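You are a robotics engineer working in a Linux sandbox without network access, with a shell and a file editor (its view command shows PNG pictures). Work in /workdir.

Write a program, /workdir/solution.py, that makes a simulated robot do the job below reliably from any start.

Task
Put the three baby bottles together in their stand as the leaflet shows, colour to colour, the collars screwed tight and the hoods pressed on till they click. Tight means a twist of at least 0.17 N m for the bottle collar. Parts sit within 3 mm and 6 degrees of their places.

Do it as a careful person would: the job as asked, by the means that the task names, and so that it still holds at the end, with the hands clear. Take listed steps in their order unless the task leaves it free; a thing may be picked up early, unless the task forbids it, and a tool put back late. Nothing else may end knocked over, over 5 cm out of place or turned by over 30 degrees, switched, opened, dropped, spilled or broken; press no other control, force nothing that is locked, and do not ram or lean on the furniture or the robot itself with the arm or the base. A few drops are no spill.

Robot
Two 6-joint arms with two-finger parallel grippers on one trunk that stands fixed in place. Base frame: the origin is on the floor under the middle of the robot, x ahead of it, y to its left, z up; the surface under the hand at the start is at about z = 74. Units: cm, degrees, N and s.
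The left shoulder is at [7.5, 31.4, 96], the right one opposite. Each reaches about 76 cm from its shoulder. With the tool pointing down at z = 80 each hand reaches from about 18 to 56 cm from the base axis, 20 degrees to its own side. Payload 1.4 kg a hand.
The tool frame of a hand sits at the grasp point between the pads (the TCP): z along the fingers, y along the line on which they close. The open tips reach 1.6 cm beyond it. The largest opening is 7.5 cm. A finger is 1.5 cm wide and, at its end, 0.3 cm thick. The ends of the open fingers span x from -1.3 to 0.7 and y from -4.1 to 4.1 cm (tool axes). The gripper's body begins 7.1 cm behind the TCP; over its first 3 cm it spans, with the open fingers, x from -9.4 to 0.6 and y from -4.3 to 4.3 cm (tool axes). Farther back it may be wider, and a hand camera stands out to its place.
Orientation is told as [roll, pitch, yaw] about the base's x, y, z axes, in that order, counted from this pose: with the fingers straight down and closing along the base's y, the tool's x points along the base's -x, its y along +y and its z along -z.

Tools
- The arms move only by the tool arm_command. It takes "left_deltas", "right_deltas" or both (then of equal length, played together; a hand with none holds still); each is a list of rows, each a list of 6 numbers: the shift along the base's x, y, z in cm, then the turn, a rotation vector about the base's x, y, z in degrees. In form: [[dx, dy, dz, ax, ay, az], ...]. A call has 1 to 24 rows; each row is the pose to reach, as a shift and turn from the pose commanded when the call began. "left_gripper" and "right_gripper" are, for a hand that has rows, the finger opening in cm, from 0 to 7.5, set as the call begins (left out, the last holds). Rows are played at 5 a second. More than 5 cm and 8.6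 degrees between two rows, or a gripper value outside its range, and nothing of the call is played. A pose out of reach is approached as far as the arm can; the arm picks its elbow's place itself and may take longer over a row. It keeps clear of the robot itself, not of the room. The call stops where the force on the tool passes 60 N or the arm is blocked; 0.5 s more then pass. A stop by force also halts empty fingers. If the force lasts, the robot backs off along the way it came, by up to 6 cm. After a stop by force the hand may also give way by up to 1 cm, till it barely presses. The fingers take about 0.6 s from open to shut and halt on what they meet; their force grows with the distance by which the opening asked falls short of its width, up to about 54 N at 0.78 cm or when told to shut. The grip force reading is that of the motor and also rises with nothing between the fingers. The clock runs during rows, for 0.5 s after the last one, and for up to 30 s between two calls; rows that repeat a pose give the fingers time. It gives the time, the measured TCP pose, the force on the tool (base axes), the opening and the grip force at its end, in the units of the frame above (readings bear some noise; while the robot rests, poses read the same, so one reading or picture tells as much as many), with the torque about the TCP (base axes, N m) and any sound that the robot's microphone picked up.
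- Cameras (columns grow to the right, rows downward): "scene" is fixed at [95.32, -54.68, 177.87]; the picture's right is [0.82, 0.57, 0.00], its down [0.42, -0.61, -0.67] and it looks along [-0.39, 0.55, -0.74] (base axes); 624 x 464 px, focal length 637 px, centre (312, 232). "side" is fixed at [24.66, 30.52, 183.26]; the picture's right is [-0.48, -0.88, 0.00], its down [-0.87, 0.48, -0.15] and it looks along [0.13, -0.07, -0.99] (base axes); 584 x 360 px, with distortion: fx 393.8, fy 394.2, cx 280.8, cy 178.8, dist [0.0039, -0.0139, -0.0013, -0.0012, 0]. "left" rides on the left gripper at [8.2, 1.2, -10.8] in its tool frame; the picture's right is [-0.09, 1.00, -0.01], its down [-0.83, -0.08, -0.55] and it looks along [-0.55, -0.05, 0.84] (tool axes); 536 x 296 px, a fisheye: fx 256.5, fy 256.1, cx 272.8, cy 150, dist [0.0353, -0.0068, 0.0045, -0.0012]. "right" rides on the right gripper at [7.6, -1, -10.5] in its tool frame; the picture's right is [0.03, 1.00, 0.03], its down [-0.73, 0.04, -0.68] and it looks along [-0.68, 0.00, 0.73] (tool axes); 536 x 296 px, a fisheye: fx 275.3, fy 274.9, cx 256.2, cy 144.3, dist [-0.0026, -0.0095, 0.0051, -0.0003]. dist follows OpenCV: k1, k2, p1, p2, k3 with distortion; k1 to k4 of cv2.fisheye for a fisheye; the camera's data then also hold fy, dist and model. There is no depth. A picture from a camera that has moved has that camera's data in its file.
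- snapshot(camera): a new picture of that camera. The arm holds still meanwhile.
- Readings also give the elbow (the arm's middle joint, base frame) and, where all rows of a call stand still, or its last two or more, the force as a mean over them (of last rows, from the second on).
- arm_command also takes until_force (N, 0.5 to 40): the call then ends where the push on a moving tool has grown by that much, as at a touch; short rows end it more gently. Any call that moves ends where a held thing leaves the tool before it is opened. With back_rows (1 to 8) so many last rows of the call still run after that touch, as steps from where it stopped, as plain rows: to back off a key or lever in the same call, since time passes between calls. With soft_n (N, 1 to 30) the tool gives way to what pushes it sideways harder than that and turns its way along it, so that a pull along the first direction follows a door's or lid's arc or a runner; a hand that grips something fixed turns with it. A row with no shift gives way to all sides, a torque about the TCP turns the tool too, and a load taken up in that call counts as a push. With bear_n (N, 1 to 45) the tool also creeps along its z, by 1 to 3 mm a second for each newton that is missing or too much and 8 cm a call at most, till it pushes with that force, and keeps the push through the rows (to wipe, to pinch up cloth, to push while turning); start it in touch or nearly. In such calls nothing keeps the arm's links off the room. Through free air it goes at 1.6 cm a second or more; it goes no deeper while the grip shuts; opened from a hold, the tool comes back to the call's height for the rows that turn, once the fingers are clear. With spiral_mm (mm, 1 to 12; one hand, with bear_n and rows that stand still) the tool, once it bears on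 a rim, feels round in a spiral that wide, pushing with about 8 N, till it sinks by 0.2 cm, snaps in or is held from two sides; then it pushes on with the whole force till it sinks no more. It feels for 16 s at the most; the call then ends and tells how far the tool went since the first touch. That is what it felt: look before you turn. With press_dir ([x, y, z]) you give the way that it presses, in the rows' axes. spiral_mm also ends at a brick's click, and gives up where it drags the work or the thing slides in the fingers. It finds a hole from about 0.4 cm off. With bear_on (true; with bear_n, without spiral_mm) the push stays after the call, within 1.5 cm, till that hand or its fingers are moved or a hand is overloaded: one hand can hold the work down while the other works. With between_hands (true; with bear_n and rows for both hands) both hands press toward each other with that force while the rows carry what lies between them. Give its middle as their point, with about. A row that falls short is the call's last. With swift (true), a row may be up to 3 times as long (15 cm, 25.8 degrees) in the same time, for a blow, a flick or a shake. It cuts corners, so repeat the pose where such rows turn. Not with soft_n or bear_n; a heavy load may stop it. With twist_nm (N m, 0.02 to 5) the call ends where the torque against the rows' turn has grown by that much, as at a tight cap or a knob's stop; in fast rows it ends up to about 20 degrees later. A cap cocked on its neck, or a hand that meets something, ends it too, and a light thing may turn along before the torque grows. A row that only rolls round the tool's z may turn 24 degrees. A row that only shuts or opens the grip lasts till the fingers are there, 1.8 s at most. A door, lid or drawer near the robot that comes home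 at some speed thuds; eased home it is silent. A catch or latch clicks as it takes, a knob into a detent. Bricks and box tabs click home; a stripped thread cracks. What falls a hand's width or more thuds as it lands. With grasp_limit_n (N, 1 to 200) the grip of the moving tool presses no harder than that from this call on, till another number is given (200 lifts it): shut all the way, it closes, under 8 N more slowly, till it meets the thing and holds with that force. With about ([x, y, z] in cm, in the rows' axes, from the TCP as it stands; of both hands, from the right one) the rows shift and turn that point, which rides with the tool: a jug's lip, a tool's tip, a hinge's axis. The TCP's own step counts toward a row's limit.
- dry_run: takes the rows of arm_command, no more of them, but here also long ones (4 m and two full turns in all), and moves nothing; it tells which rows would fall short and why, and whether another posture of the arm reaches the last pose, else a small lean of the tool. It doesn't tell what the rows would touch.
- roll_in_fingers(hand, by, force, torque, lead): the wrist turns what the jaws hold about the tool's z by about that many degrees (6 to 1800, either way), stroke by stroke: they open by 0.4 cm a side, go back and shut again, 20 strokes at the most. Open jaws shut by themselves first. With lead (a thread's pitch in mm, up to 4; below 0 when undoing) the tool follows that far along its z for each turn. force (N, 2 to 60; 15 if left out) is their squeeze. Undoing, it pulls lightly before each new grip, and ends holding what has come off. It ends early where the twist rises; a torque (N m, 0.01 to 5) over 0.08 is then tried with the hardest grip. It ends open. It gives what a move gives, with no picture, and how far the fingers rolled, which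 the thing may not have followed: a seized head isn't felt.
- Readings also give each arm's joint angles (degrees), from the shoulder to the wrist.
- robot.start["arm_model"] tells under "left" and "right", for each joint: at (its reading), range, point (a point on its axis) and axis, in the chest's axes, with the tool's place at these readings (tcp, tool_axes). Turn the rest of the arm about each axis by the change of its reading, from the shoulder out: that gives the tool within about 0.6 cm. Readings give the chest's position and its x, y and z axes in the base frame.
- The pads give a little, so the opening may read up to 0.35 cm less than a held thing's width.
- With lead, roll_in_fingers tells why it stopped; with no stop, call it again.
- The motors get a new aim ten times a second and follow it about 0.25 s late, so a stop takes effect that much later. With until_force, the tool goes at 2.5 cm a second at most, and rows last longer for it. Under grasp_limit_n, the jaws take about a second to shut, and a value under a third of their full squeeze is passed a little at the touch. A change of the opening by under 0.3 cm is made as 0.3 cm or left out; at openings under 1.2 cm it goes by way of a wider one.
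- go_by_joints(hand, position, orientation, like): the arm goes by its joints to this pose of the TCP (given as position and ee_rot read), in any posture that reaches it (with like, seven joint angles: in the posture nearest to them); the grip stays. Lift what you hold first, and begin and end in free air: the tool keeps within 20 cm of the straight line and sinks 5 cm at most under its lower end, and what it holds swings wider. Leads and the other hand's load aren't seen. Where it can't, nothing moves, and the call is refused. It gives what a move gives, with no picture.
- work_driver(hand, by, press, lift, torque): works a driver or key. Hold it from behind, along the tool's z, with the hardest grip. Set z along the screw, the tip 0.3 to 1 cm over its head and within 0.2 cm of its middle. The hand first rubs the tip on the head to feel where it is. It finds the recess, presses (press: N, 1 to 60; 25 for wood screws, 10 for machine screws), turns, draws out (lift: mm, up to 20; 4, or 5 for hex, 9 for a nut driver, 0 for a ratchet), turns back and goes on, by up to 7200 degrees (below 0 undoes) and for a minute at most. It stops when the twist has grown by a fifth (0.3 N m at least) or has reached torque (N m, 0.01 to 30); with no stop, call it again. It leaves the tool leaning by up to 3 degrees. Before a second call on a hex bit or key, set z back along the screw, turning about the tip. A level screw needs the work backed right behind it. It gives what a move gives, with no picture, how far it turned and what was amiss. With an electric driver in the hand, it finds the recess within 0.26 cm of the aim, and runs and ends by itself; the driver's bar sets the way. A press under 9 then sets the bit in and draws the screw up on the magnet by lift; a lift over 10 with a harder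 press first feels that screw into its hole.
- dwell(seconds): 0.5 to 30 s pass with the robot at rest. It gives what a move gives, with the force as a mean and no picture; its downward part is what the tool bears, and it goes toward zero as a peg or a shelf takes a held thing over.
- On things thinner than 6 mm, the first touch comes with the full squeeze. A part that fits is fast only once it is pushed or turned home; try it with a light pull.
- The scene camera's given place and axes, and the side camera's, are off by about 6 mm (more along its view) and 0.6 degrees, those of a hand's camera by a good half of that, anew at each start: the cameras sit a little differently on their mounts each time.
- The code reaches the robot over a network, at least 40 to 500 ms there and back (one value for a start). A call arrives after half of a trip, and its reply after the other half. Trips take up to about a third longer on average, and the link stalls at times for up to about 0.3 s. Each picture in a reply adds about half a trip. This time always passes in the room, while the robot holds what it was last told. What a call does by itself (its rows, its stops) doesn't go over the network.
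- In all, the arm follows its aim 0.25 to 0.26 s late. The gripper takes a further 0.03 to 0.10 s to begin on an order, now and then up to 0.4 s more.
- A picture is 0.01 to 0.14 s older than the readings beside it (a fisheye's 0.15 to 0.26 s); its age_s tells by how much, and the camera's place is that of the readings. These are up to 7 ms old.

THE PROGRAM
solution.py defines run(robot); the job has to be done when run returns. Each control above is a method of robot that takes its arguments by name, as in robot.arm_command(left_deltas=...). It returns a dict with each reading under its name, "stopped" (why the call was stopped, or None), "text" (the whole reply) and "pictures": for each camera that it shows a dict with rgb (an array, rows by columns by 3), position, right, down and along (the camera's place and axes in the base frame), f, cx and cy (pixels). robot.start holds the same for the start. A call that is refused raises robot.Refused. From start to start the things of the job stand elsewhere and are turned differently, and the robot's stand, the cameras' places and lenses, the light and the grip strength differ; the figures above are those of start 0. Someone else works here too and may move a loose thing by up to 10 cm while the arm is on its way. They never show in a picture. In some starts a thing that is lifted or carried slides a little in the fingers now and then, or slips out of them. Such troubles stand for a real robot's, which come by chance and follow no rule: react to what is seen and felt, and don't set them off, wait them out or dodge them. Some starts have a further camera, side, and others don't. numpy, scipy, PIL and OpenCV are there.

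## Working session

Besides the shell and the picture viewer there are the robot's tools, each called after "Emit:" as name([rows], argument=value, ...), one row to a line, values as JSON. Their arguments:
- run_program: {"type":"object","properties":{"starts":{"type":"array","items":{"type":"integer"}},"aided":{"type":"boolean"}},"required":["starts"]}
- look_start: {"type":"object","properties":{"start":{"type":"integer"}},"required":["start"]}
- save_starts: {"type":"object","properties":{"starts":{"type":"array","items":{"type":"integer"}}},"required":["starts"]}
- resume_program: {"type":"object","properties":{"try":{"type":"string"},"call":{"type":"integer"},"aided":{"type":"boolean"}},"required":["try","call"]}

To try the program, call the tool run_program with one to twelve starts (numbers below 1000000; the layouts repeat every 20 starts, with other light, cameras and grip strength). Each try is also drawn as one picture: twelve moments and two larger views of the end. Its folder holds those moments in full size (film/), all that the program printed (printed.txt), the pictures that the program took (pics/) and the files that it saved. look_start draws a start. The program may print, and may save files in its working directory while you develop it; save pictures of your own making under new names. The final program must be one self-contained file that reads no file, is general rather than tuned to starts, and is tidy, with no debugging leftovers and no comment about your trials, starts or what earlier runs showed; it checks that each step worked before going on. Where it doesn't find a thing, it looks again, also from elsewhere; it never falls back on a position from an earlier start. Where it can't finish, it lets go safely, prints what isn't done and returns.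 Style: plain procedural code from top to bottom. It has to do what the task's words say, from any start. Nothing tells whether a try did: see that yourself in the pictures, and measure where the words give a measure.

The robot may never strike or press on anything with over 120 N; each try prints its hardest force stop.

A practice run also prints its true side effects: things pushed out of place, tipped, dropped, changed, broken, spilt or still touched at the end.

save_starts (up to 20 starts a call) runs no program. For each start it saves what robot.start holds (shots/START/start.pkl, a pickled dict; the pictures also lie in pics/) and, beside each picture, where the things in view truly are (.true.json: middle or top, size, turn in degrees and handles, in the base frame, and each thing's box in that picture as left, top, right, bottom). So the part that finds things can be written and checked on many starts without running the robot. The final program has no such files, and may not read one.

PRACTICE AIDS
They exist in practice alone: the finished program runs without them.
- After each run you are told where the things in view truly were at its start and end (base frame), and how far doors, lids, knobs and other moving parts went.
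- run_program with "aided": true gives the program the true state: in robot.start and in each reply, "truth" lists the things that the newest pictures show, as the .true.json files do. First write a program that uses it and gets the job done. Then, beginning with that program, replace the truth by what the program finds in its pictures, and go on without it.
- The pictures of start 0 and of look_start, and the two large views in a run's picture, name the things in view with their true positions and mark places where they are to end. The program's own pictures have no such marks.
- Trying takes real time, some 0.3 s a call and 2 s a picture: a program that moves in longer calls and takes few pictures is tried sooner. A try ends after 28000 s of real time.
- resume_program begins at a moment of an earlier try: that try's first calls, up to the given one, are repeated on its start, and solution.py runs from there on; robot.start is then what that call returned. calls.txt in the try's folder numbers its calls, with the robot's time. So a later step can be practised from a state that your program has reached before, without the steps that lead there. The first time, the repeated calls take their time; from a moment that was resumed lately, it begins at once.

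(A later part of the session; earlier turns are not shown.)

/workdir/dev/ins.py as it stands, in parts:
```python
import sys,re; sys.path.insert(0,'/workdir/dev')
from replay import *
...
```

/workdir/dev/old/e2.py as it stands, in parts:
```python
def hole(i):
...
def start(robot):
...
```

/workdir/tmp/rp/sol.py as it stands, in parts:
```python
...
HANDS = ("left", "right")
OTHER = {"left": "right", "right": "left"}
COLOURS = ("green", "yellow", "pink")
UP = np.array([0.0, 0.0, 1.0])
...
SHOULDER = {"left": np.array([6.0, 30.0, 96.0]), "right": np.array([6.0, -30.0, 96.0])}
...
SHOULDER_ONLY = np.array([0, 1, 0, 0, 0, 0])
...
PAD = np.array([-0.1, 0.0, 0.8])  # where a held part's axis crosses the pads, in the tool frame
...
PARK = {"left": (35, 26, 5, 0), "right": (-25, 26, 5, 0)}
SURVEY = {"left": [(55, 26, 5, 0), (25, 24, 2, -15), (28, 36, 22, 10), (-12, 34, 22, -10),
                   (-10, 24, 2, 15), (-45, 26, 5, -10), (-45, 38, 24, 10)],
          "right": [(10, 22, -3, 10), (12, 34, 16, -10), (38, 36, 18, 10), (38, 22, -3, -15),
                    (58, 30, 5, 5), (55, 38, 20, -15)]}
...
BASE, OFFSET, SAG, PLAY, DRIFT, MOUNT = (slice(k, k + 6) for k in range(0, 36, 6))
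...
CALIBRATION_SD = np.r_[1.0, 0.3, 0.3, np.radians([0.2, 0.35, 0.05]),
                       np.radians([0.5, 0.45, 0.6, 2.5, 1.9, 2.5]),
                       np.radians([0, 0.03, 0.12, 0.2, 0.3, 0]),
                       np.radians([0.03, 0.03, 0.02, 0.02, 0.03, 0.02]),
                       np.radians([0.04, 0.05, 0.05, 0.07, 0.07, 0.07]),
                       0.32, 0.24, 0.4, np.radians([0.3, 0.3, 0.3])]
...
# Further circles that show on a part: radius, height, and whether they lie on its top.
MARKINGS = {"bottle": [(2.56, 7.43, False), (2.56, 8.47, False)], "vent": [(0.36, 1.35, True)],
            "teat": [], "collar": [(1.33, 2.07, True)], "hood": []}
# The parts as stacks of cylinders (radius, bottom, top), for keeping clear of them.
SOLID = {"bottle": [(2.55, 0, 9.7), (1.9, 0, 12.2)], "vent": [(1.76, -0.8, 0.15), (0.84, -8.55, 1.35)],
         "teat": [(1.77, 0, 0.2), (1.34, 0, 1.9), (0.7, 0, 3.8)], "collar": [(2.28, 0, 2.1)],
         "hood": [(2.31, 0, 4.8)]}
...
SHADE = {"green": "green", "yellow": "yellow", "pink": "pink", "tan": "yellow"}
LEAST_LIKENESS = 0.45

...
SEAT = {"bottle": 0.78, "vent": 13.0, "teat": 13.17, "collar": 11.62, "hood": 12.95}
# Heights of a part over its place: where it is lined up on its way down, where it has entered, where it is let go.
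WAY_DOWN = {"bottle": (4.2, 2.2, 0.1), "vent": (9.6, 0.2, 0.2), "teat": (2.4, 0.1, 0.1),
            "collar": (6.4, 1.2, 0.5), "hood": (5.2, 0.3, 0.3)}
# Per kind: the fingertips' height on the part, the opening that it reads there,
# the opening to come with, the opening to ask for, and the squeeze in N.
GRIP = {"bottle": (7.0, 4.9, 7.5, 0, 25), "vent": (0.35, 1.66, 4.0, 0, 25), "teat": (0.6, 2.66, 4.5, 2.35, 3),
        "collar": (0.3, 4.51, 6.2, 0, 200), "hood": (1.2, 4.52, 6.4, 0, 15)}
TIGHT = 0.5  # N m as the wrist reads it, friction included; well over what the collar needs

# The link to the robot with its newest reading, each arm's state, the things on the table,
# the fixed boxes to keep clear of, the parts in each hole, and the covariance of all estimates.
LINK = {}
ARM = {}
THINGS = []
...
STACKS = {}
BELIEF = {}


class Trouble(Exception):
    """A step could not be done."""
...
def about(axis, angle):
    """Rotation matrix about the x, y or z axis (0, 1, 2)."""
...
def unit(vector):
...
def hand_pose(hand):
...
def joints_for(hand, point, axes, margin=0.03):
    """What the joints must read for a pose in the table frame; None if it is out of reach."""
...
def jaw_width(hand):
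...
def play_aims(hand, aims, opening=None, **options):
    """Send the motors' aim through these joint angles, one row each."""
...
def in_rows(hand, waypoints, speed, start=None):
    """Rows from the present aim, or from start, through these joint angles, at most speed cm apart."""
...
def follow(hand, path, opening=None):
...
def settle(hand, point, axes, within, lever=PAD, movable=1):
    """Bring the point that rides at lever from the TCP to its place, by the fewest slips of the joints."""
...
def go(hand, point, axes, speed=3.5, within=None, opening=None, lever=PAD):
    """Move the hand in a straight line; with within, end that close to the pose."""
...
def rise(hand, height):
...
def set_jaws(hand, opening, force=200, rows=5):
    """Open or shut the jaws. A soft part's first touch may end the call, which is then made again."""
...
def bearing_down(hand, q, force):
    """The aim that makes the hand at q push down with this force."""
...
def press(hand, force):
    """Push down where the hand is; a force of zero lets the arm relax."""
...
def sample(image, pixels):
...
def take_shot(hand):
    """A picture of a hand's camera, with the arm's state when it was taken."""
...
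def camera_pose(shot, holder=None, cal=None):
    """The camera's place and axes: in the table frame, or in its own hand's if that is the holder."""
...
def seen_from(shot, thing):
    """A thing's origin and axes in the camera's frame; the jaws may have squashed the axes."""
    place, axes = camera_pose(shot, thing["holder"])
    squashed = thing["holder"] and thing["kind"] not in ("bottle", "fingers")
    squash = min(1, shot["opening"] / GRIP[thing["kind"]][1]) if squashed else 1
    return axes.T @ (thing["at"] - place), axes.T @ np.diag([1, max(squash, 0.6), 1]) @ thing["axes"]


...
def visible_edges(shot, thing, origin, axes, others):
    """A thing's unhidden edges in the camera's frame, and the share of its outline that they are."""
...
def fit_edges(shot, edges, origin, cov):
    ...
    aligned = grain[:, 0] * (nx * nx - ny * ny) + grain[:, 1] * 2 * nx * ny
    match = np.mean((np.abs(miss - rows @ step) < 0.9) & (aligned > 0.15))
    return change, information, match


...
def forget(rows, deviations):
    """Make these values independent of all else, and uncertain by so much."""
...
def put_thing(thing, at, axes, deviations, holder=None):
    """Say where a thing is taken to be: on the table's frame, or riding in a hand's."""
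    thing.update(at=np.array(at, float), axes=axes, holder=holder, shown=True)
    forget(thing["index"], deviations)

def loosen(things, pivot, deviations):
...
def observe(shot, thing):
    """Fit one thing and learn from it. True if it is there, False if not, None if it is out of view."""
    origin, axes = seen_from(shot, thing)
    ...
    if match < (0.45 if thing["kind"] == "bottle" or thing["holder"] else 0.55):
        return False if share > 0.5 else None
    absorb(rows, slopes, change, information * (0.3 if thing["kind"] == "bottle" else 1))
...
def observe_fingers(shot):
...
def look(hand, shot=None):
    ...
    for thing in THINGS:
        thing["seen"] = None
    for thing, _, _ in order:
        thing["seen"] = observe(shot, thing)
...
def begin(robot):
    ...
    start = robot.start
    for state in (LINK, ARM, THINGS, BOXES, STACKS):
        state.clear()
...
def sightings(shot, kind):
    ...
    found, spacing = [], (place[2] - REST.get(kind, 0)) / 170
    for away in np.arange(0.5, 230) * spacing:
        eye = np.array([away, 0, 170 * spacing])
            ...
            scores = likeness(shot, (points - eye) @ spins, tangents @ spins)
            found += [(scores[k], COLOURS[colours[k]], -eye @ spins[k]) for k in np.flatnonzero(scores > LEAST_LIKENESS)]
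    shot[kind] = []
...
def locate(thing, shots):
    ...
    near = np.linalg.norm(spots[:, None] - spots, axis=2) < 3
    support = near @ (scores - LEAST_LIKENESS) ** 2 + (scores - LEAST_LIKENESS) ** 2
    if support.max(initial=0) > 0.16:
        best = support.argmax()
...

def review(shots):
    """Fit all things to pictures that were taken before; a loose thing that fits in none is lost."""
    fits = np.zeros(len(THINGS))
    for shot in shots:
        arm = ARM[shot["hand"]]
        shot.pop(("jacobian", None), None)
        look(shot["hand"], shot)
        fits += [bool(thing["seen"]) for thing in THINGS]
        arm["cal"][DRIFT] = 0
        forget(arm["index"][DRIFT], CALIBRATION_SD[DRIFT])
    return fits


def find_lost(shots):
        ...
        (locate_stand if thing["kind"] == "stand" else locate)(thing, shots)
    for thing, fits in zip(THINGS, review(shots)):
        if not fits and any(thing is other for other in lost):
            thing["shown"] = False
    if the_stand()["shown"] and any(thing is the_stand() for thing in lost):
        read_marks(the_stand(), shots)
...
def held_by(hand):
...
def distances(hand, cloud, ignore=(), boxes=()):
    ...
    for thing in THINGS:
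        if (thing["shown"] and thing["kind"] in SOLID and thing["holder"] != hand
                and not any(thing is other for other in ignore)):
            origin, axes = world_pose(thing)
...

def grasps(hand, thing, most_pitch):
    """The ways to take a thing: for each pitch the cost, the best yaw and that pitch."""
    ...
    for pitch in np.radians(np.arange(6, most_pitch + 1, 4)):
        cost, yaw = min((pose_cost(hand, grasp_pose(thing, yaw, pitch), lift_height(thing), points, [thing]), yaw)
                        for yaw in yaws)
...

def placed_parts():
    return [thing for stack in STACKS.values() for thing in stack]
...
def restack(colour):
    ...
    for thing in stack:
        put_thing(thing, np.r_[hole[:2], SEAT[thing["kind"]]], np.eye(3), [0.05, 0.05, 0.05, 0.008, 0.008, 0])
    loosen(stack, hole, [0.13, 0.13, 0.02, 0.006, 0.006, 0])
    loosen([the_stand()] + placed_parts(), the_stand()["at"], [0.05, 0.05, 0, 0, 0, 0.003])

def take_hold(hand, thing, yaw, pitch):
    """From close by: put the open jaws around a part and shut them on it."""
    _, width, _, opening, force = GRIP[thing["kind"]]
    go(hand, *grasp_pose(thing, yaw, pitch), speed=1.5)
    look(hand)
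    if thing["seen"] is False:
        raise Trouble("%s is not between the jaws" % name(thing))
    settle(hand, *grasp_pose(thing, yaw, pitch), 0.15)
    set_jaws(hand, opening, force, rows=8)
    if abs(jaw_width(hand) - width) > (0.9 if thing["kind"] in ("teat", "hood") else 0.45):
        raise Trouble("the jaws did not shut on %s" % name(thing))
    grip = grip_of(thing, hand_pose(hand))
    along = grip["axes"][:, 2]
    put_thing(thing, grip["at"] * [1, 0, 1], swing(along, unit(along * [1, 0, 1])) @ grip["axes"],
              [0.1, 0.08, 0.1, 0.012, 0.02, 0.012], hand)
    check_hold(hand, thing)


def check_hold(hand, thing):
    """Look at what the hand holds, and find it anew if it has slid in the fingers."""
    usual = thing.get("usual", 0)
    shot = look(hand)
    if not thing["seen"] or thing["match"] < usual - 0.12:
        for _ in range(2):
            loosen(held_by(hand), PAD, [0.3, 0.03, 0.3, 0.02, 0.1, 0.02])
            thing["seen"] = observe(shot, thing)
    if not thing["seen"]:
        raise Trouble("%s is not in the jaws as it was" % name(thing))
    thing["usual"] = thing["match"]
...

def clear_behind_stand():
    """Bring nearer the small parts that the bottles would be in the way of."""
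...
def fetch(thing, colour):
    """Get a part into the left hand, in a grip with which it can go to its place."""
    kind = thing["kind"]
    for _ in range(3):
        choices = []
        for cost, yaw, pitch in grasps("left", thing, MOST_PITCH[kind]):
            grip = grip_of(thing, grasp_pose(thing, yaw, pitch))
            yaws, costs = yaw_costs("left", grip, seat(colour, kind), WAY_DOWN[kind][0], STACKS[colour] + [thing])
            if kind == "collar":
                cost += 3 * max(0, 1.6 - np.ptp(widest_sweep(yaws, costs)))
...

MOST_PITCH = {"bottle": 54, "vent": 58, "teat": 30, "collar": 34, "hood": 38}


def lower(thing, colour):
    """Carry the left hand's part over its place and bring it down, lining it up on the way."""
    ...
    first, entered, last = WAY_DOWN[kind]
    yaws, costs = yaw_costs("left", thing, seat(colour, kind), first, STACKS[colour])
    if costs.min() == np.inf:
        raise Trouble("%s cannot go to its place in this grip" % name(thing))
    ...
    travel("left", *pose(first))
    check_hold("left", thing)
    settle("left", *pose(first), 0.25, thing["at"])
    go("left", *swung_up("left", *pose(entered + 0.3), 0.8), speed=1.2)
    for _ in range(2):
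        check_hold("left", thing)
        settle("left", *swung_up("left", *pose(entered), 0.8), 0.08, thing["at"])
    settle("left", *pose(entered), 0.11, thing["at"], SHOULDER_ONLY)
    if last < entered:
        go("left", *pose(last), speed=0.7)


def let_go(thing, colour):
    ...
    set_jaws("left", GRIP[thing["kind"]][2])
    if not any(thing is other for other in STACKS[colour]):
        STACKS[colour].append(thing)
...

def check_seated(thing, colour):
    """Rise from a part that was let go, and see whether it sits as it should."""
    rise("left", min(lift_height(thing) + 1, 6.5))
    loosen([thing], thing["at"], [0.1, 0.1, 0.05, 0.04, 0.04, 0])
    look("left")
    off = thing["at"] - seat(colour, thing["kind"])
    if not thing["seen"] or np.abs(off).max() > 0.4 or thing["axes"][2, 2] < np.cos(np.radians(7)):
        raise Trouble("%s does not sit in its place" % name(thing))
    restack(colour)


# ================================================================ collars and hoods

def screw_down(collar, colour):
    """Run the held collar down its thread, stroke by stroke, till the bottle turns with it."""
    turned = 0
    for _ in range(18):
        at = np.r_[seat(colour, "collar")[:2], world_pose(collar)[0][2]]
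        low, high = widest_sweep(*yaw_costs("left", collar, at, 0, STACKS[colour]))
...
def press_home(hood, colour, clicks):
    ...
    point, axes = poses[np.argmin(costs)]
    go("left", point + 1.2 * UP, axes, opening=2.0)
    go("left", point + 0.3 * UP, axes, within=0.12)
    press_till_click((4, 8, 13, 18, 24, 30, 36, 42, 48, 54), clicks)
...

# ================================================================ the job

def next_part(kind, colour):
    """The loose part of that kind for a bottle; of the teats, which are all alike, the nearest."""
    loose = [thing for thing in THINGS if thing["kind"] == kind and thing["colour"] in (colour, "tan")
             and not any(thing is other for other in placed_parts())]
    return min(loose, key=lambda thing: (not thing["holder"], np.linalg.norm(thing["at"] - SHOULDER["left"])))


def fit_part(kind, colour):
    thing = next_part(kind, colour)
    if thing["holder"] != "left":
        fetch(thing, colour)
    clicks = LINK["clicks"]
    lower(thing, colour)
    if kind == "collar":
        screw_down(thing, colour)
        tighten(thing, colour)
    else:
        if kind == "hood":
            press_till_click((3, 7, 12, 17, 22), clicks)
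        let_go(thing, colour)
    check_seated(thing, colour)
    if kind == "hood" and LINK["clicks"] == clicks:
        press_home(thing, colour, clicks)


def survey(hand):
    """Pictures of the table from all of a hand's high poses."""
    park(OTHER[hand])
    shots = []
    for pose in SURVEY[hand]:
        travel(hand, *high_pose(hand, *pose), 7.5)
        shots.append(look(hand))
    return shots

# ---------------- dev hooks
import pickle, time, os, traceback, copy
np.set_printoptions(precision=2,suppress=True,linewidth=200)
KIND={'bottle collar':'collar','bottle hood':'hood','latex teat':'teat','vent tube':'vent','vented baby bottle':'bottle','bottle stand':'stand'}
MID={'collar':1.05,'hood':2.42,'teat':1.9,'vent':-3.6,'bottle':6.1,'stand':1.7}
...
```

View /workdir/tmp/m.jpg

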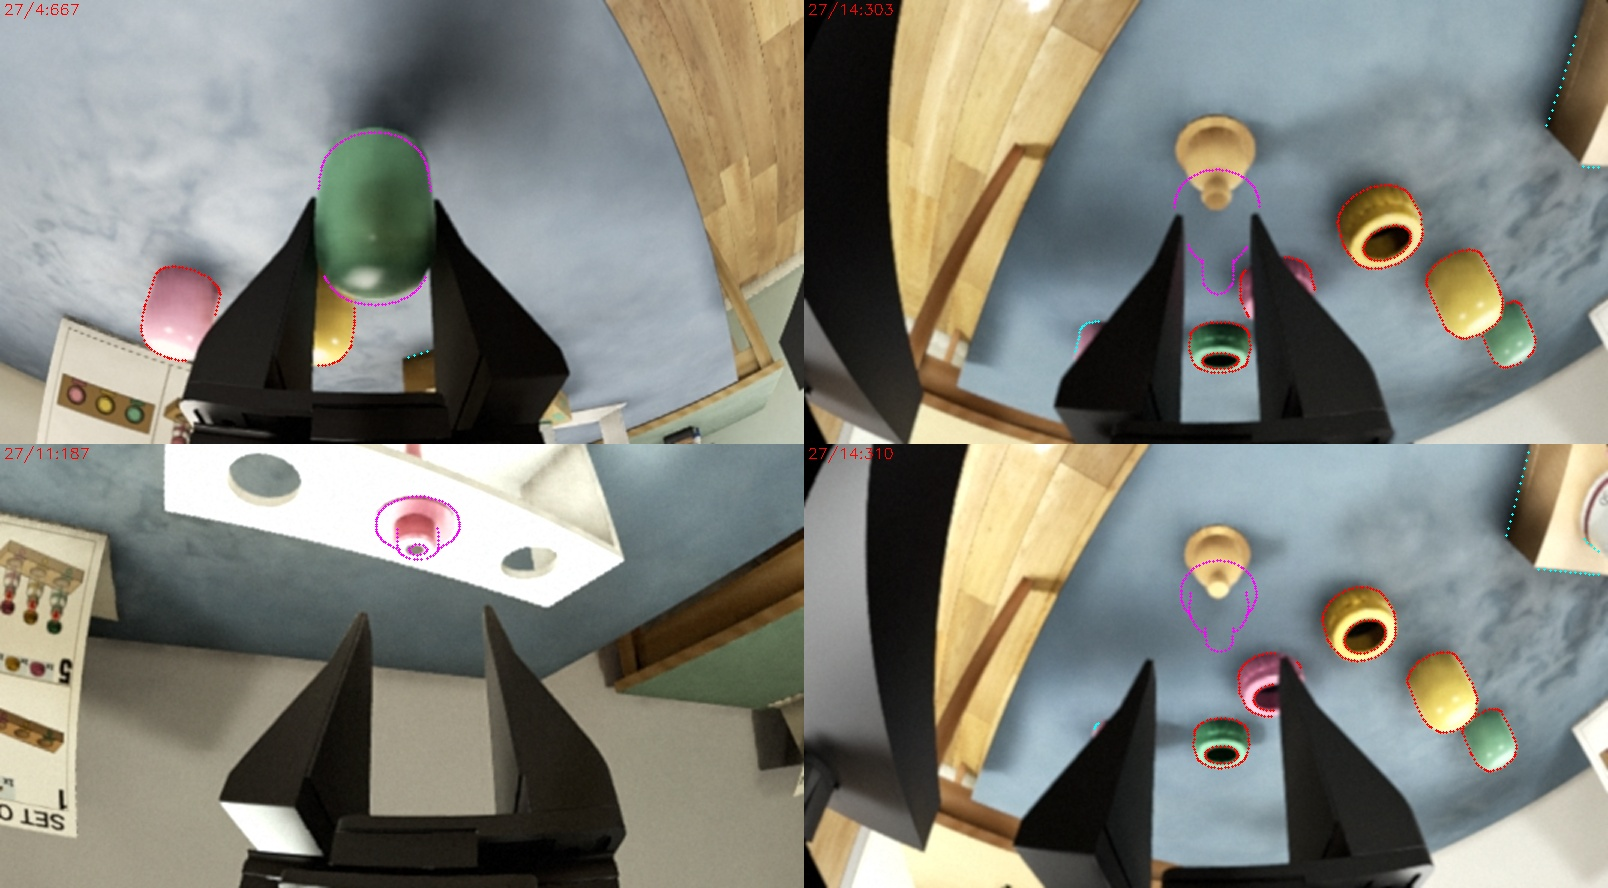

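```bash
cd /workdir && cat > dev/ed.py <<'EOF'
import re
class Ed:
    """small helper for editing the sources"""
    def __init__(s,n): s.p='/workdir/src/%s.py'%n if '/' not in n else n; s.s=open(s.p).read()
    def __enter__(s): return s
    def __exit__(s,t,*a):
        if t is None: open(s.p,'w').write(s.s)
    def rep(s,a,b):
        assert s.s.count(a)==1,(s.s.count(a),a); s.s=s.s.replace(a,b)
    def span(s,name):
        a=re.search(r'^def %s\('%name,s.s,re.M).start(); m=re.search(r'\n\n\n|\n*\Z',s.s[a:]); return a,a+m.start()
    def fn(s,name,text):
        a,b=s.span(name); s.s=s.s[:a]+text.strip('\n')+s.s[b:] if text.strip() else s.s[:a]+s.s[b+3:]
    def after(s,name,text):
        a,b=s.span(name); s.s=s.s[:b]+'\n\n\n'+text.strip('\n')+s.s[b:]
EOF
cat > tmp/e.py <<'EOF'
import sys; sys.path.insert(0,'/workdir/dev')
from ed import Ed
with Ed('a_head') as e:
    e.rep('''[(55, 26, 5, 0), (25, 24, 2, -15), (28, 36, 22, 10), (-12, 34, 22, -10),
                   (-10, 24, 2, 15), (-45, 26, 5, -10), (-45, 38, 24, 10)],''','''[(62, 24, 2, 10), (56, 36, 20, -10), (40, 44, 30, 10), (42, 30, 10, -15), (25, 22, -2, 10),
                   (26, 38, 22, -10), (16, 45, 32, 15), (8, 30, 10, 0), (-12, 36, 22, -10), (-12, 23, 0, 15),
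                   (-45, 26, 5, -10), (-45, 38, 24, 10)],''')
    e.rep('''{"bottle": [(2.56, 7.43, False), (2.56, 8.47, False)], "vent": [(0.36, 1.35, True)],
            "teat": [],''','''{"bottle": [(2.56, 3.0, False), (2.56, 3.27, False), (2.56, 7.43, False), (2.56, 8.49, False),
                       (1.5, 12.2, True)],
            "vent": [(0.36, 1.35, True)], "teat": [],''')
    e.rep('LEAST_LIKENESS = 0.45','LEAST_LIKENESS = {"collar": 0.5, "hood": 0.5, "teat": 0.48, "bottle": 0.33, "vent": 0.45, "hole": 0.45}')
    e.rep('''"teat": (2.4, 0.1, 0.1),
            "collar": (6.4, 1.2, 0.5)''','''"teat": (3.0, 0.7, 0.7),
            "collar": (6.4, 1.3, 0.5)''')
    e.rep('"bottle": (7.0, 4.9, 7.5, 0, 25), "vent": (0.35, 1.66, 4.0, 0, 25), "teat": (0.6, 2.66, 4.5, 2.35, 3),\n        "collar": (0.3, 4.51, 6.2, 0, 200), "hood": (1.2, 4.52, 6.4, 0, 15)}',
          '"bottle": (7.0, 4.95, 7.5, 25), "vent": (0.35, 1.66, 4.0, 25), "teat": (0.6, 2.66, 4.5, 5),\n        "collar": (0.3, 4.51, 6.2, 200), "hood": (1.2, 4.52, 6.4, 15)}\n'
          'MOST_PITCH = {"bottle": 54, "vent": 58, "teat": 30, "collar": 34, "hood": 38}  # degrees, for putting a part in its place\n'
          'ROUND_TEAT = 2.3  # the opening at which a held teat is round enough to go over the vent')
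    e.rep("the opening to come with, the opening to ask for, and","the opening to come with, and")
    e.rep('''the parts in each hole, and the covariance of all estimates.''','''the parts in each hole, the covariance of all estimates, and the steps done.''')
    e.rep('BELIEF = {}\n','BELIEF = {}\nDONE = set()\n')
with Ed('d_see') as e:
    e.rep('''    squashed = thing["holder"] and thing["kind"] not in ("bottle", "fingers")
    squash = min(1, shot["opening"] / GRIP[thing["kind"]][1]) if squashed else 1
    return axes.T @ (thing["at"] - place), axes.T @ np.diag([1, max(squash, 0.6), 1]) @ thing["axes"]''','''    squash = np.clip(shot["opening"] / GRIP[thing["kind"]][1], 0.65, 1) if thing.get("gripped") else 1
    return axes.T @ (thing["at"] - place), axes.T @ np.diag([1, squash, 1]) @ thing["axes"]''')
    e.rep('holder=holder, shown=True)','holder=holder, shown=True, gripped=False, usual=0)')
    e.rep('''    match = np.mean((np.abs(miss - rows @ step) < 0.9) & (aligned > 0.15))
    return change, information, match''','''    matched = (np.abs(miss - rows @ step) < 0.9) & (aligned > 0.15)
    glare = ~matched & (sample(shot["lab"], pixels)[:, 0] > 94)
    return change, information, matched.sum() / max((~glare).sum(), 0.6 * len(glare))''')
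    e.rep('''        return False if share > 0.5 else None''','''        return False if share > 0.6 and match < 0.33 else None''')
    e.rep('None if it is out of view."""','None if the picture doesn\'t tell."""')
    e.rep('''        thing["seen"] = None
''','''        thing.update(seen=None, match=0)
''')
    e.rep('BOXES, STACKS):','BOXES, STACKS, DONE):')
with Ed('e_find') as e:
    e.s=e.s.replace('scores > LEAST_LIKENESS)','scores > LEAST_LIKENESS[kind])').replace('np.arange(0.5, 230)','np.arange(0.5, 300 if kind == "vent" else 230)')
    e.rep('''    support = near @ (scores - LEAST_LIKENESS) ** 2 + (scores - LEAST_LIKENESS) ** 2
''','''    weights = (scores - LEAST_LIKENESS[thing["kind"]]) ** 2
    support = near @ weights + weights
''')
    e.rep('@ (scores - LEAST_LIKENESS) ** 2','@ (scores - LEAST_LIKENESS["hole"]) ** 2')
    e.fn('review','''
def review(shots):
    """Fit all things to pictures that were taken before. Gives, per thing, how many more bear it out than deny it."""
    votes = np.zeros(len(THINGS))
    for shot in shots:
        arm = ARM[shot["hand"]]
        shot.pop(("jacobian", None), None)
        look(shot["hand"], shot)
        votes += [{True: 1, False: -1, None: 0}[thing["seen"]] for thing in THINGS]
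        arm["cal"][DRIFT] = 0
        forget(arm["index"][DRIFT], CALIBRATION_SD[DRIFT])
    return votes
''')
    e.rep('''    for thing, fits in zip(THINGS, review(shots)):
        if not fits and any(thing is other for other in lost):''','''    for thing, votes in zip(THINGS, review(shots)):
        if votes <= 0 and among(thing, lost):''')
    e.rep('any(thing is the_stand() for thing in lost)','among(the_stand(), lost)')
    e.s+='''

def find_in_hand(shot, thing):
    """Search for how a held part has slid and turned between the pads. False if it isn't there."""
    hand, grid = thing["holder"], np.arange(-15, 16) / 10
    shifts = np.array([[x, 0, z] for x in grid for z in grid])
    slides = []
    for angle in np.radians(np.arange(-27, 28, 1.5)):
        spin = about(1, angle)
        turned = {**thing, "at": PAD + spin @ (thing["at"] - PAD), "axes": spin @ thing["axes"]}
        points, tangents, _, _ = visible_edges(shot, turned, *seen_from(shot, turned), [])
        if len(points) > 14:
            some = slice(None, None, 1 + len(points) // 80)
            scores = likeness(shot, points[some] + (shifts @ camera_pose(shot, hand)[1])[:, None], tangents[some])
            scores -= 0.08 * np.linalg.norm(shifts, axis=1) + 0.2 * abs(angle)
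            slides.append((scores.max(), angle, scores.argmax()))
    score, angle, best = max(slides, default=(0, 0, 0))
    if score < 0.36:
        return False
    for each in held_by(hand):
        each.update(at=PAD + about(1, angle) @ (each["at"] - PAD) + shifts[best], axes=about(1, angle) @ each["axes"])
    loosen(held_by(hand), PAD, [0.1, 0.03, 0.1, 0.01, 0.025, 0.01])
    thing["seen"] = observe(shot, thing)
    return True
'''
with Ed('f_plan') as e:
    e.rep('''        if (thing["shown"] and thing["kind"] in SOLID and thing["holder"] != hand
                and not any(thing is other for other in ignore)):''','''        if thing["shown"] and thing["kind"] in SOLID and thing["holder"] != hand and not among(thing, ignore):''')
    e.after('held_by','''
def among(thing, things):
    return any(thing is other for other in things)
''')
with Ed('g_work') as e:
    e.fn('take_hold','''
def take_hold(hand, thing, yaw, pitch):
    """From close by: put the open jaws around a part and shut them on it."""
    _, width, _, force = GRIP[thing["kind"]]
    go(hand, *grasp_pose(thing, yaw, pitch), speed=1.5)
    look(hand)
    if thing["seen"] is False and not thing.get("crooked"):
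        raise Trouble("%s is not between the jaws" % name(thing))
    settle(hand, *grasp_pose(thing, yaw, pitch), 0.15)
    set_jaws(hand, 0, force, rows=8)
    thing["crooked"] = False
    if not 0.5 * width < jaw_width(hand) < width + 0.4:
        raise Trouble("the jaws did not shut on %s" % name(thing))
    grip = grip_of(thing, hand_pose(hand))
    along = grip["axes"][:, 2]
    put_thing(thing, grip["at"] * [1, 0, 1], swing(along, unit(along * [1, 0, 1])) @ grip["axes"],
              [0.1, 0.08, 0.1, 0.012, 0.02, 0.012], hand)
    thing.update(gripped=True, usual=0.75)
    check_hold(hand, thing)
''')
    e.fn('check_hold','''
def check_hold(hand, thing):
    """Look at what the hand holds, and find it anew if it has slid in the fingers."""
    if jaw_width(hand) < 0.6:
        raise Trouble("%s has slipped out" % name(thing))
    shot = look(hand)
    if (not thing["seen"] or thing["match"] < thing["usual"] - 0.1) and not find_in_hand(shot, thing):
        raise Trouble("%s is not in the jaws" % name(thing))
    thing["usual"] = thing["match"]
''')
    e.fn('pick','''
def reach_for(hand, thing, yaw, pitch):
    """Go to a part, see that it and its neighbours are still there, and take hold of it."""
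    park(OTHER[hand])
    point, axes = grasp_pose(thing, yaw, pitch)
    back = (6.5 if thing["kind"] == "bottle" else 4.5) * unit(UP - axes[:, 2])
    travel(hand, point + back, axes, GRIP[thing["kind"]][2])
    look(hand)
    for other in [] if thing.get("crooked") else [thing] + loose_parts():
        if other["seen"] is False and np.linalg.norm(other["at"] - thing["at"]) < 16:
            raise Trouble("%s is not where it was" % name(other))
    point, axes = grasp_pose(thing, yaw, pitch)
    settle(hand, point + back, axes, 0.35)
    take_hold(hand, thing, yaw, pitch)


def pick(hand, thing, yaw, pitch):
    reach_for(hand, thing, yaw, pitch)
    rise(hand, lift_height(thing))
    check_hold(hand, thing)
''')
    e.after('placed_parts','''
def loose_parts():
    return [thing for thing in THINGS if thing["kind"] != "stand" and not among(thing, placed_parts())]
''')
    e.after('seat','''
def over_seat(thing):
    return world_pose(thing)[0][2] - SEAT[thing["kind"]]
''')
    e.rep('''MOST_PITCH = {"bottle": 54, "vent": 58, "teat": 30, "collar": 34, "hood": 38}


''','')
    e.rep('''    kind = thing["kind"]
    for _ in range(3):
        choices = []''','''    kind = thing["kind"]
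    if thing["holder"] == "left" and seat_yaws(thing, thing, colour)[1].min() < np.inf:
        return
    if thing["holder"]:
        put_down(thing["holder"], thing)
    for _ in range(3):
        choices = []''')
    e.rep('''            grip = grip_of(thing, grasp_pose(thing, yaw, pitch))
            yaws, costs = yaw_costs("left", grip, seat(colour, kind), WAY_DOWN[kind][0], STACKS[colour] + [thing])
''','''            yaws, costs = seat_yaws(thing, grip_of(thing, grasp_pose(thing, yaw, pitch)), colour)
''')
    e.after('clear_behind_stand','''
def seat_yaws(thing, grip, colour):
    """The left hand's yaws and their costs for putting a part in its place in this grip."""
    return yaw_costs("left", grip, seat(colour, thing["kind"]), WAY_DOWN[thing["kind"]][0], STACKS[colour] + [thing])
''')
    e.rep('''    yaws, costs = yaw_costs("left", thing, seat(colour, kind), first, STACKS[colour])
''','''    yaws, costs = seat_yaws(thing, thing, colour)
''')
    e.rep('''    check_hold("left", thing)
    settle("left", *pose(first), 0.25, thing["at"])
''','''    check_hold("left", thing)
    if the_stand()["seen"] is False:
        raise Trouble("the stand is not where it was")
    settle("left", *pose(first), 0.25, thing["at"])
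''')
    e.rep('''    settle("left", *pose(entered), 0.11, thing["at"], SHOULDER_ONLY)
    if last < entered:
        go("left", *pose(last), speed=0.7)
''','''    if kind == "teat":
        set_jaws("left", ROUND_TEAT)
    settle("left", *pose(entered), 0.11, thing["at"], SHOULDER_ONLY)
    if last < entered and (kind == "collar" or over_seat(thing) < entered + 0.3):
        go("left", *pose(last), speed=0.7)
    if kind in ("bottle", "vent"):
        check_hold("left", thing)
        if over_seat(thing) > last + 0.7:
            raise Trouble("%s does not go down" % name(thing))
''')
    e.rep('not any(thing is other for other in STACKS[colour])','not among(thing, STACKS[colour])')
    e.fn('check_seated','''
def check_seated(thing, colour):
    """Rise from a part that was let go, and see whether it sits as it should; if not, it counts as loose again."""
    for height in (min(lift_height(thing) + 1, 6.5), 1.5, -3):
        rise("left", height)
        loosen([thing], thing["at"], [0.1, 0.1, 0.05, 0.04, 0.04, 0])
        look("left")
        sits = (thing["seen"] and np.abs(thing["at"] - seat(colour, thing["kind"])).max() < 0.4
                and thing["axes"][2, 2] > np.cos(np.radians(7)))
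        restack(colour)
        if sits:
            return
    if thing is STACKS[colour][-1]:
        STACKS[colour].pop()
        put_thing(thing, thing["at"] + 0.3 * UP, np.eye(3), [0.2, 0.2, 0.2, 0.01, 0.01, 0])
        thing["crooked"] = True
    raise Trouble("%s does not sit in its place" % name(thing))
''')
    e.fn('screw_down','''
def stroke(collar, colour):
    """Turn the held collar clockwise as far as the hand can, bearing down on it. Gives the yaw to start from again."""
    at = np.r_[seat(colour, "collar")[:2], world_pose(collar)[0][2]]
    low, high = widest_sweep(*yaw_costs("left", collar, at, 0, STACKS[colour]))
    path = [joints_for("left", *carry_pose(collar, at, yaw)) for yaw in np.arange(hand_yaw("left"), low, -np.radians(6))]
    path = list(itertools.takewhile(lambda q: q is not None, path))
    play_aims("left", in_rows("left", [bearing_down("left", q, 8) for q in path], 2.0))
    press("left", 0)
    collar["turned"] += 6 * len(path)
    return high


def start_thread(collar, colour):
    """Bring the held collar onto its bottle and turn it till it has sunk over the neck."""
    collar["turned"] = 0
    lower(collar, colour)
    high = stroke(collar, colour)
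    if over_seat(collar) > 0.9:
        raise Trouble("%s does not go over the neck" % name(collar))
    STACKS[colour].append(collar)
    return high


def screw_down(collar, colour, high):
    """Run the held collar down its thread, stroke by stroke, till the bottle turns with it."""
    for _ in range(18):
        if collar["turned"] > THREAD:
            return
        at, pitch = np.r_[seat(colour, "collar")[:2], world_pose(collar)[0][2]], grip_pitch(collar)
        back = [joints_for("left", *carry_pose(collar, at, yaw)) for yaw in np.arange(hand_yaw("left"), high, np.radians(7))]
        let_go(collar, colour)
        follow("left", [q for q in back if q is not None])
        take_hold("left", collar, high, pitch)
        high = stroke(collar, colour)
    raise Trouble("%s does not take its thread" % name(collar))
''')
    e.rep('''        put_thing(thing, np.r_[hole[:2], SEAT[thing["kind"]]], np.eye(3), [0.05, 0.05, 0.05, 0.008, 0.008, 0])
''','''        raised_by = max(0, 0.42 - thing.get("turned", THREAD) * THREAD_LEAD)
        put_thing(thing, np.r_[hole[:2], SEAT[thing["kind"]] + raised_by], np.eye(3),
                  [0.05, 0.05, 0.12 if raised_by else 0.05, 0.008, 0.008, 0])
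''')
    e.fn('tighten','''
def lift_by_collar(collar, colour):
    """Lift a bottle out of its hole by the collar that the left hand holds."""
    stack = STACKS[colour]
    for thing in stack[:3]:
        put_thing(thing, collar["at"] + collar["axes"][:, 2] * (SEAT[thing["kind"]] - SEAT["collar"]),
                  collar["axes"], [0.03, 0.03, 0.05, 0.003, 0.003, 0.003], "left")
    loosen(stack, PAD, [0.03, 0.03, 0.03, 0.02, 0.02, 0.02])
    DONE.discard(("bottle", colour))
    rise("left", WAY_DOWN["bottle"][0])
    check_hold("left", collar)
    try:
        check_hold("left", stack[0])
    except Trouble:
        stack.pop()
        restack(colour)
        DONE.add(("bottle", colour))
        raise Trouble("%s has not taken its thread" % name(collar))


def tighten(collar, colour):
    """The bottle spins in its hole, so the right hand holds it in the air against the left one's twist."""
    bottle = STACKS[colour][0]
    foot, low, high = meeting_place(bottle)
    travel("left", *carry_pose(bottle, foot, high))
    check_hold("left", bottle)
    go("left", *carry_pose(bottle, foot, high), within=0.2, lever=bottle["at"])
    point, axes = brace_pose(world_pose(bottle)[0])
    travel("right", point - 7 * axes[:, 2], axes, 7.5)
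    settle("right", point - 7 * axes[:, 2], axes, 0.2)
    try:
        go("right", point, axes, speed=1.5, within=0.15)
        for _ in range(7):
            set_jaws("right", 0, 35, rows=8)
            if not 3.9 < jaw_width("right") < 5.4:
                raise Trouble("the right hand did not shut on %s" % name(bottle))
            tight = twist(bottle, low)
            press("left", 0)
            if tight:
                DONE.add(("collar", colour))
                return
            set_jaws("right", 7.5)
            back = [joints_for("left", *carry_pose(bottle, foot, yaw)) for yaw in np.arange(hand_yaw("left"), high, 0.12)]
            follow("left", [q for q in back if q is not None])
        raise Trouble("%s did not come tight" % name(collar))
    finally:
        set_jaws("right", 7.5)
        go("right", point - 7 * axes[:, 2], axes, speed=2.0)
        park("right")
        loosen(STACKS[colour], PAD, [0.05, 0.03, 0.05, 0.02, 0.03, 0.02])
''')
    e.rep('''    go("left", point + 1.2 * UP, axes, opening=2.0)
''','''    travel("left", point + 1.2 * UP, axes)
    set_jaws("left", 2.0)
''')
    e.s=e.s[:e.s.index('\n\n# ================================================================ the job')]
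with Ed('a_head') as e:
    e.rep('TIGHT = 0.5','THREAD, THREAD_LEAD = 560, 0.29 / 360  # degrees that run a collar down, and cm for each\nTIGHT = 0.5')
open('/workdir/src/h_job.py','w').write('''
# ================================================================ the job

def survey(hands, aside):
    """Pictures of the table from all high poses of these hands, swung aside by so many degrees."""
    shots = []
    for hand in hands:
        park(OTHER[hand])
        for swivel, *rest in SURVEY[hand]:
            travel(hand, *high_pose(hand, swivel + aside, *rest), 7.5)
            shots.append(take_shot(hand))
    return shots


def find_all():
    """Look over the table till the place of every thing is known."""
    for aside in (0, 7, -7):
        shots = survey(HANDS, aside)
        for thing, votes in zip(THINGS, review(shots)):
            if votes <= 0 and (among(thing, loose_parts()) or not placed_parts()):
                thing["shown"] = False
        find_lost(shots)
        lost = [name(thing) for thing in THINGS if not thing["shown"]]
        if not lost:
            return
    raise Trouble("%s cannot be found" % " and ".join(lost))


def next_part(kind, colour):
    """The part of that kind for a bottle; of the teats, which are all alike, the one at hand or the nearest."""
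    fitting = [thing for thing in STACKS[colour] + loose_parts() if thing["kind"] == kind and thing["colour"] in (colour, "tan")]
    return min(fitting, key=lambda thing: (not among(thing, STACKS[colour]), not thing["holder"], not thing.get("crooked"),
                                           np.linalg.norm(thing["at"] - SHOULDER["left"])))


def fit_collar(collar, colour):
    if among(collar, STACKS[colour]):
        _, _, pitch = min(grasps("left", collar, MOST_PITCH["collar"], STACKS[colour]), default=(0, 0, 0.5))
        grip = grip_of(collar, grasp_pose(collar, 0, pitch))
        reach_for("left", collar, widest_sweep(*seat_yaws(collar, grip, colour))[1], pitch)
        high = stroke(collar, colour)
    else:
        fetch(collar, colour)
        high = start_thread(collar, colour)
    screw_down(collar, colour, high)
    lift_by_collar(collar, colour)
    tighten(collar, colour)


def fit_part(kind, colour):
    """Do one of the leaflet's steps for one bottle, from wherever an earlier go at it has left off."""
    thing, clicks = next_part(kind, colour), LINK["clicks"]
    if kind == "collar":
        return fit_collar(thing, colour)
    if kind != "hood" or not among(thing, STACKS[colour]):
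        fetch(thing, colour)
        lower(thing, colour)
        if kind == "hood":
            press_till_click((3, 7, 12, 17, 22), clicks)
            if LINK["clicks"] == clicks and over_seat(thing) > 0.5:
                raise Trouble("%s does not go over the collar" % name(thing))
        let_go(thing, colour)
        check_seated(thing, colour)
    if kind == "hood" and LINK["clicks"] == clicks:
        press_home(thing, colour, clicks)
    DONE.add((kind, colour))


def free_hands():
    """After a step that failed: see what the hands still hold, and get the empty ones up and open."""
    for hand in HANDS:
        try:
            for thing in held_by(hand)[:1]:
                check_hold(hand, thing)
        except Trouble:
            for thing in held_by(hand):
                thing.update(holder=None, shown=False)
        if not held_by(hand):
            set_jaws(hand, max(jaw_width(hand), 6.4) if jaw_width(hand) < 7.5 else 7.5)
            travel(hand, *raised(hand, hand_pose(hand), 22, 0))


def steps_left():
    return [(kind, colour) for kind in SEAT for colour in COLOURS if (kind, colour) not in DONE]


def work():
    """Go on with the job from the present state of things."""
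    free_hands()
    if not any(thing["holder"] or thing.get("crooked") for thing in THINGS):
        find_all()
    for thing in held_by("right"):
        put_down("right", thing)
    if not placed_parts() and not held_by("left"):
        clear_behind_stand()
    while steps_left():
        for thing in held_by("left")[:1]:
            if next_part(*steps_left()[0])["holder"] is None:
                put_down("left", thing)
        fit_part(*steps_left()[0])


def withdraw():
    """Set down whatever is still held, and take both hands clear."""
    for hand in HANDS:
        try:
            for thing in held_by(hand)[:1]:
                put_down(hand, next((each for each in held_by(hand) if each["kind"] == "bottle"), thing))
            park(hand)
        except Trouble as trouble:
            print("The %s hand is not clear: %s." % (hand, trouble))


def run(robot):
    begin(robot)
    for hand in HANDS:
        observe_fingers(take_shot(hand))
    failed = []
    while steps_left() and failed.count(steps_left()[0]) < 7:
        try:
            work()
        except (Trouble, robot.Refused) as trouble:
            print("Trying again: %s." % trouble)
            failed += steps_left()[:1]
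    withdraw()
    for kind, colour in steps_left():
        print("Not done: the %s of the %s bottle." % (kind, colour))
''')
with Ed('f_plan') as e:
    e.rep('def grasps(hand, thing, most_pitch):','def grasps(hand, thing, most_pitch, ignore=()):')
    e.rep('points, [thing]), yaw)','points, [thing, *ignore]), yaw)')
EOF
python3 tmp/e.py
```

```text
(no output)
```

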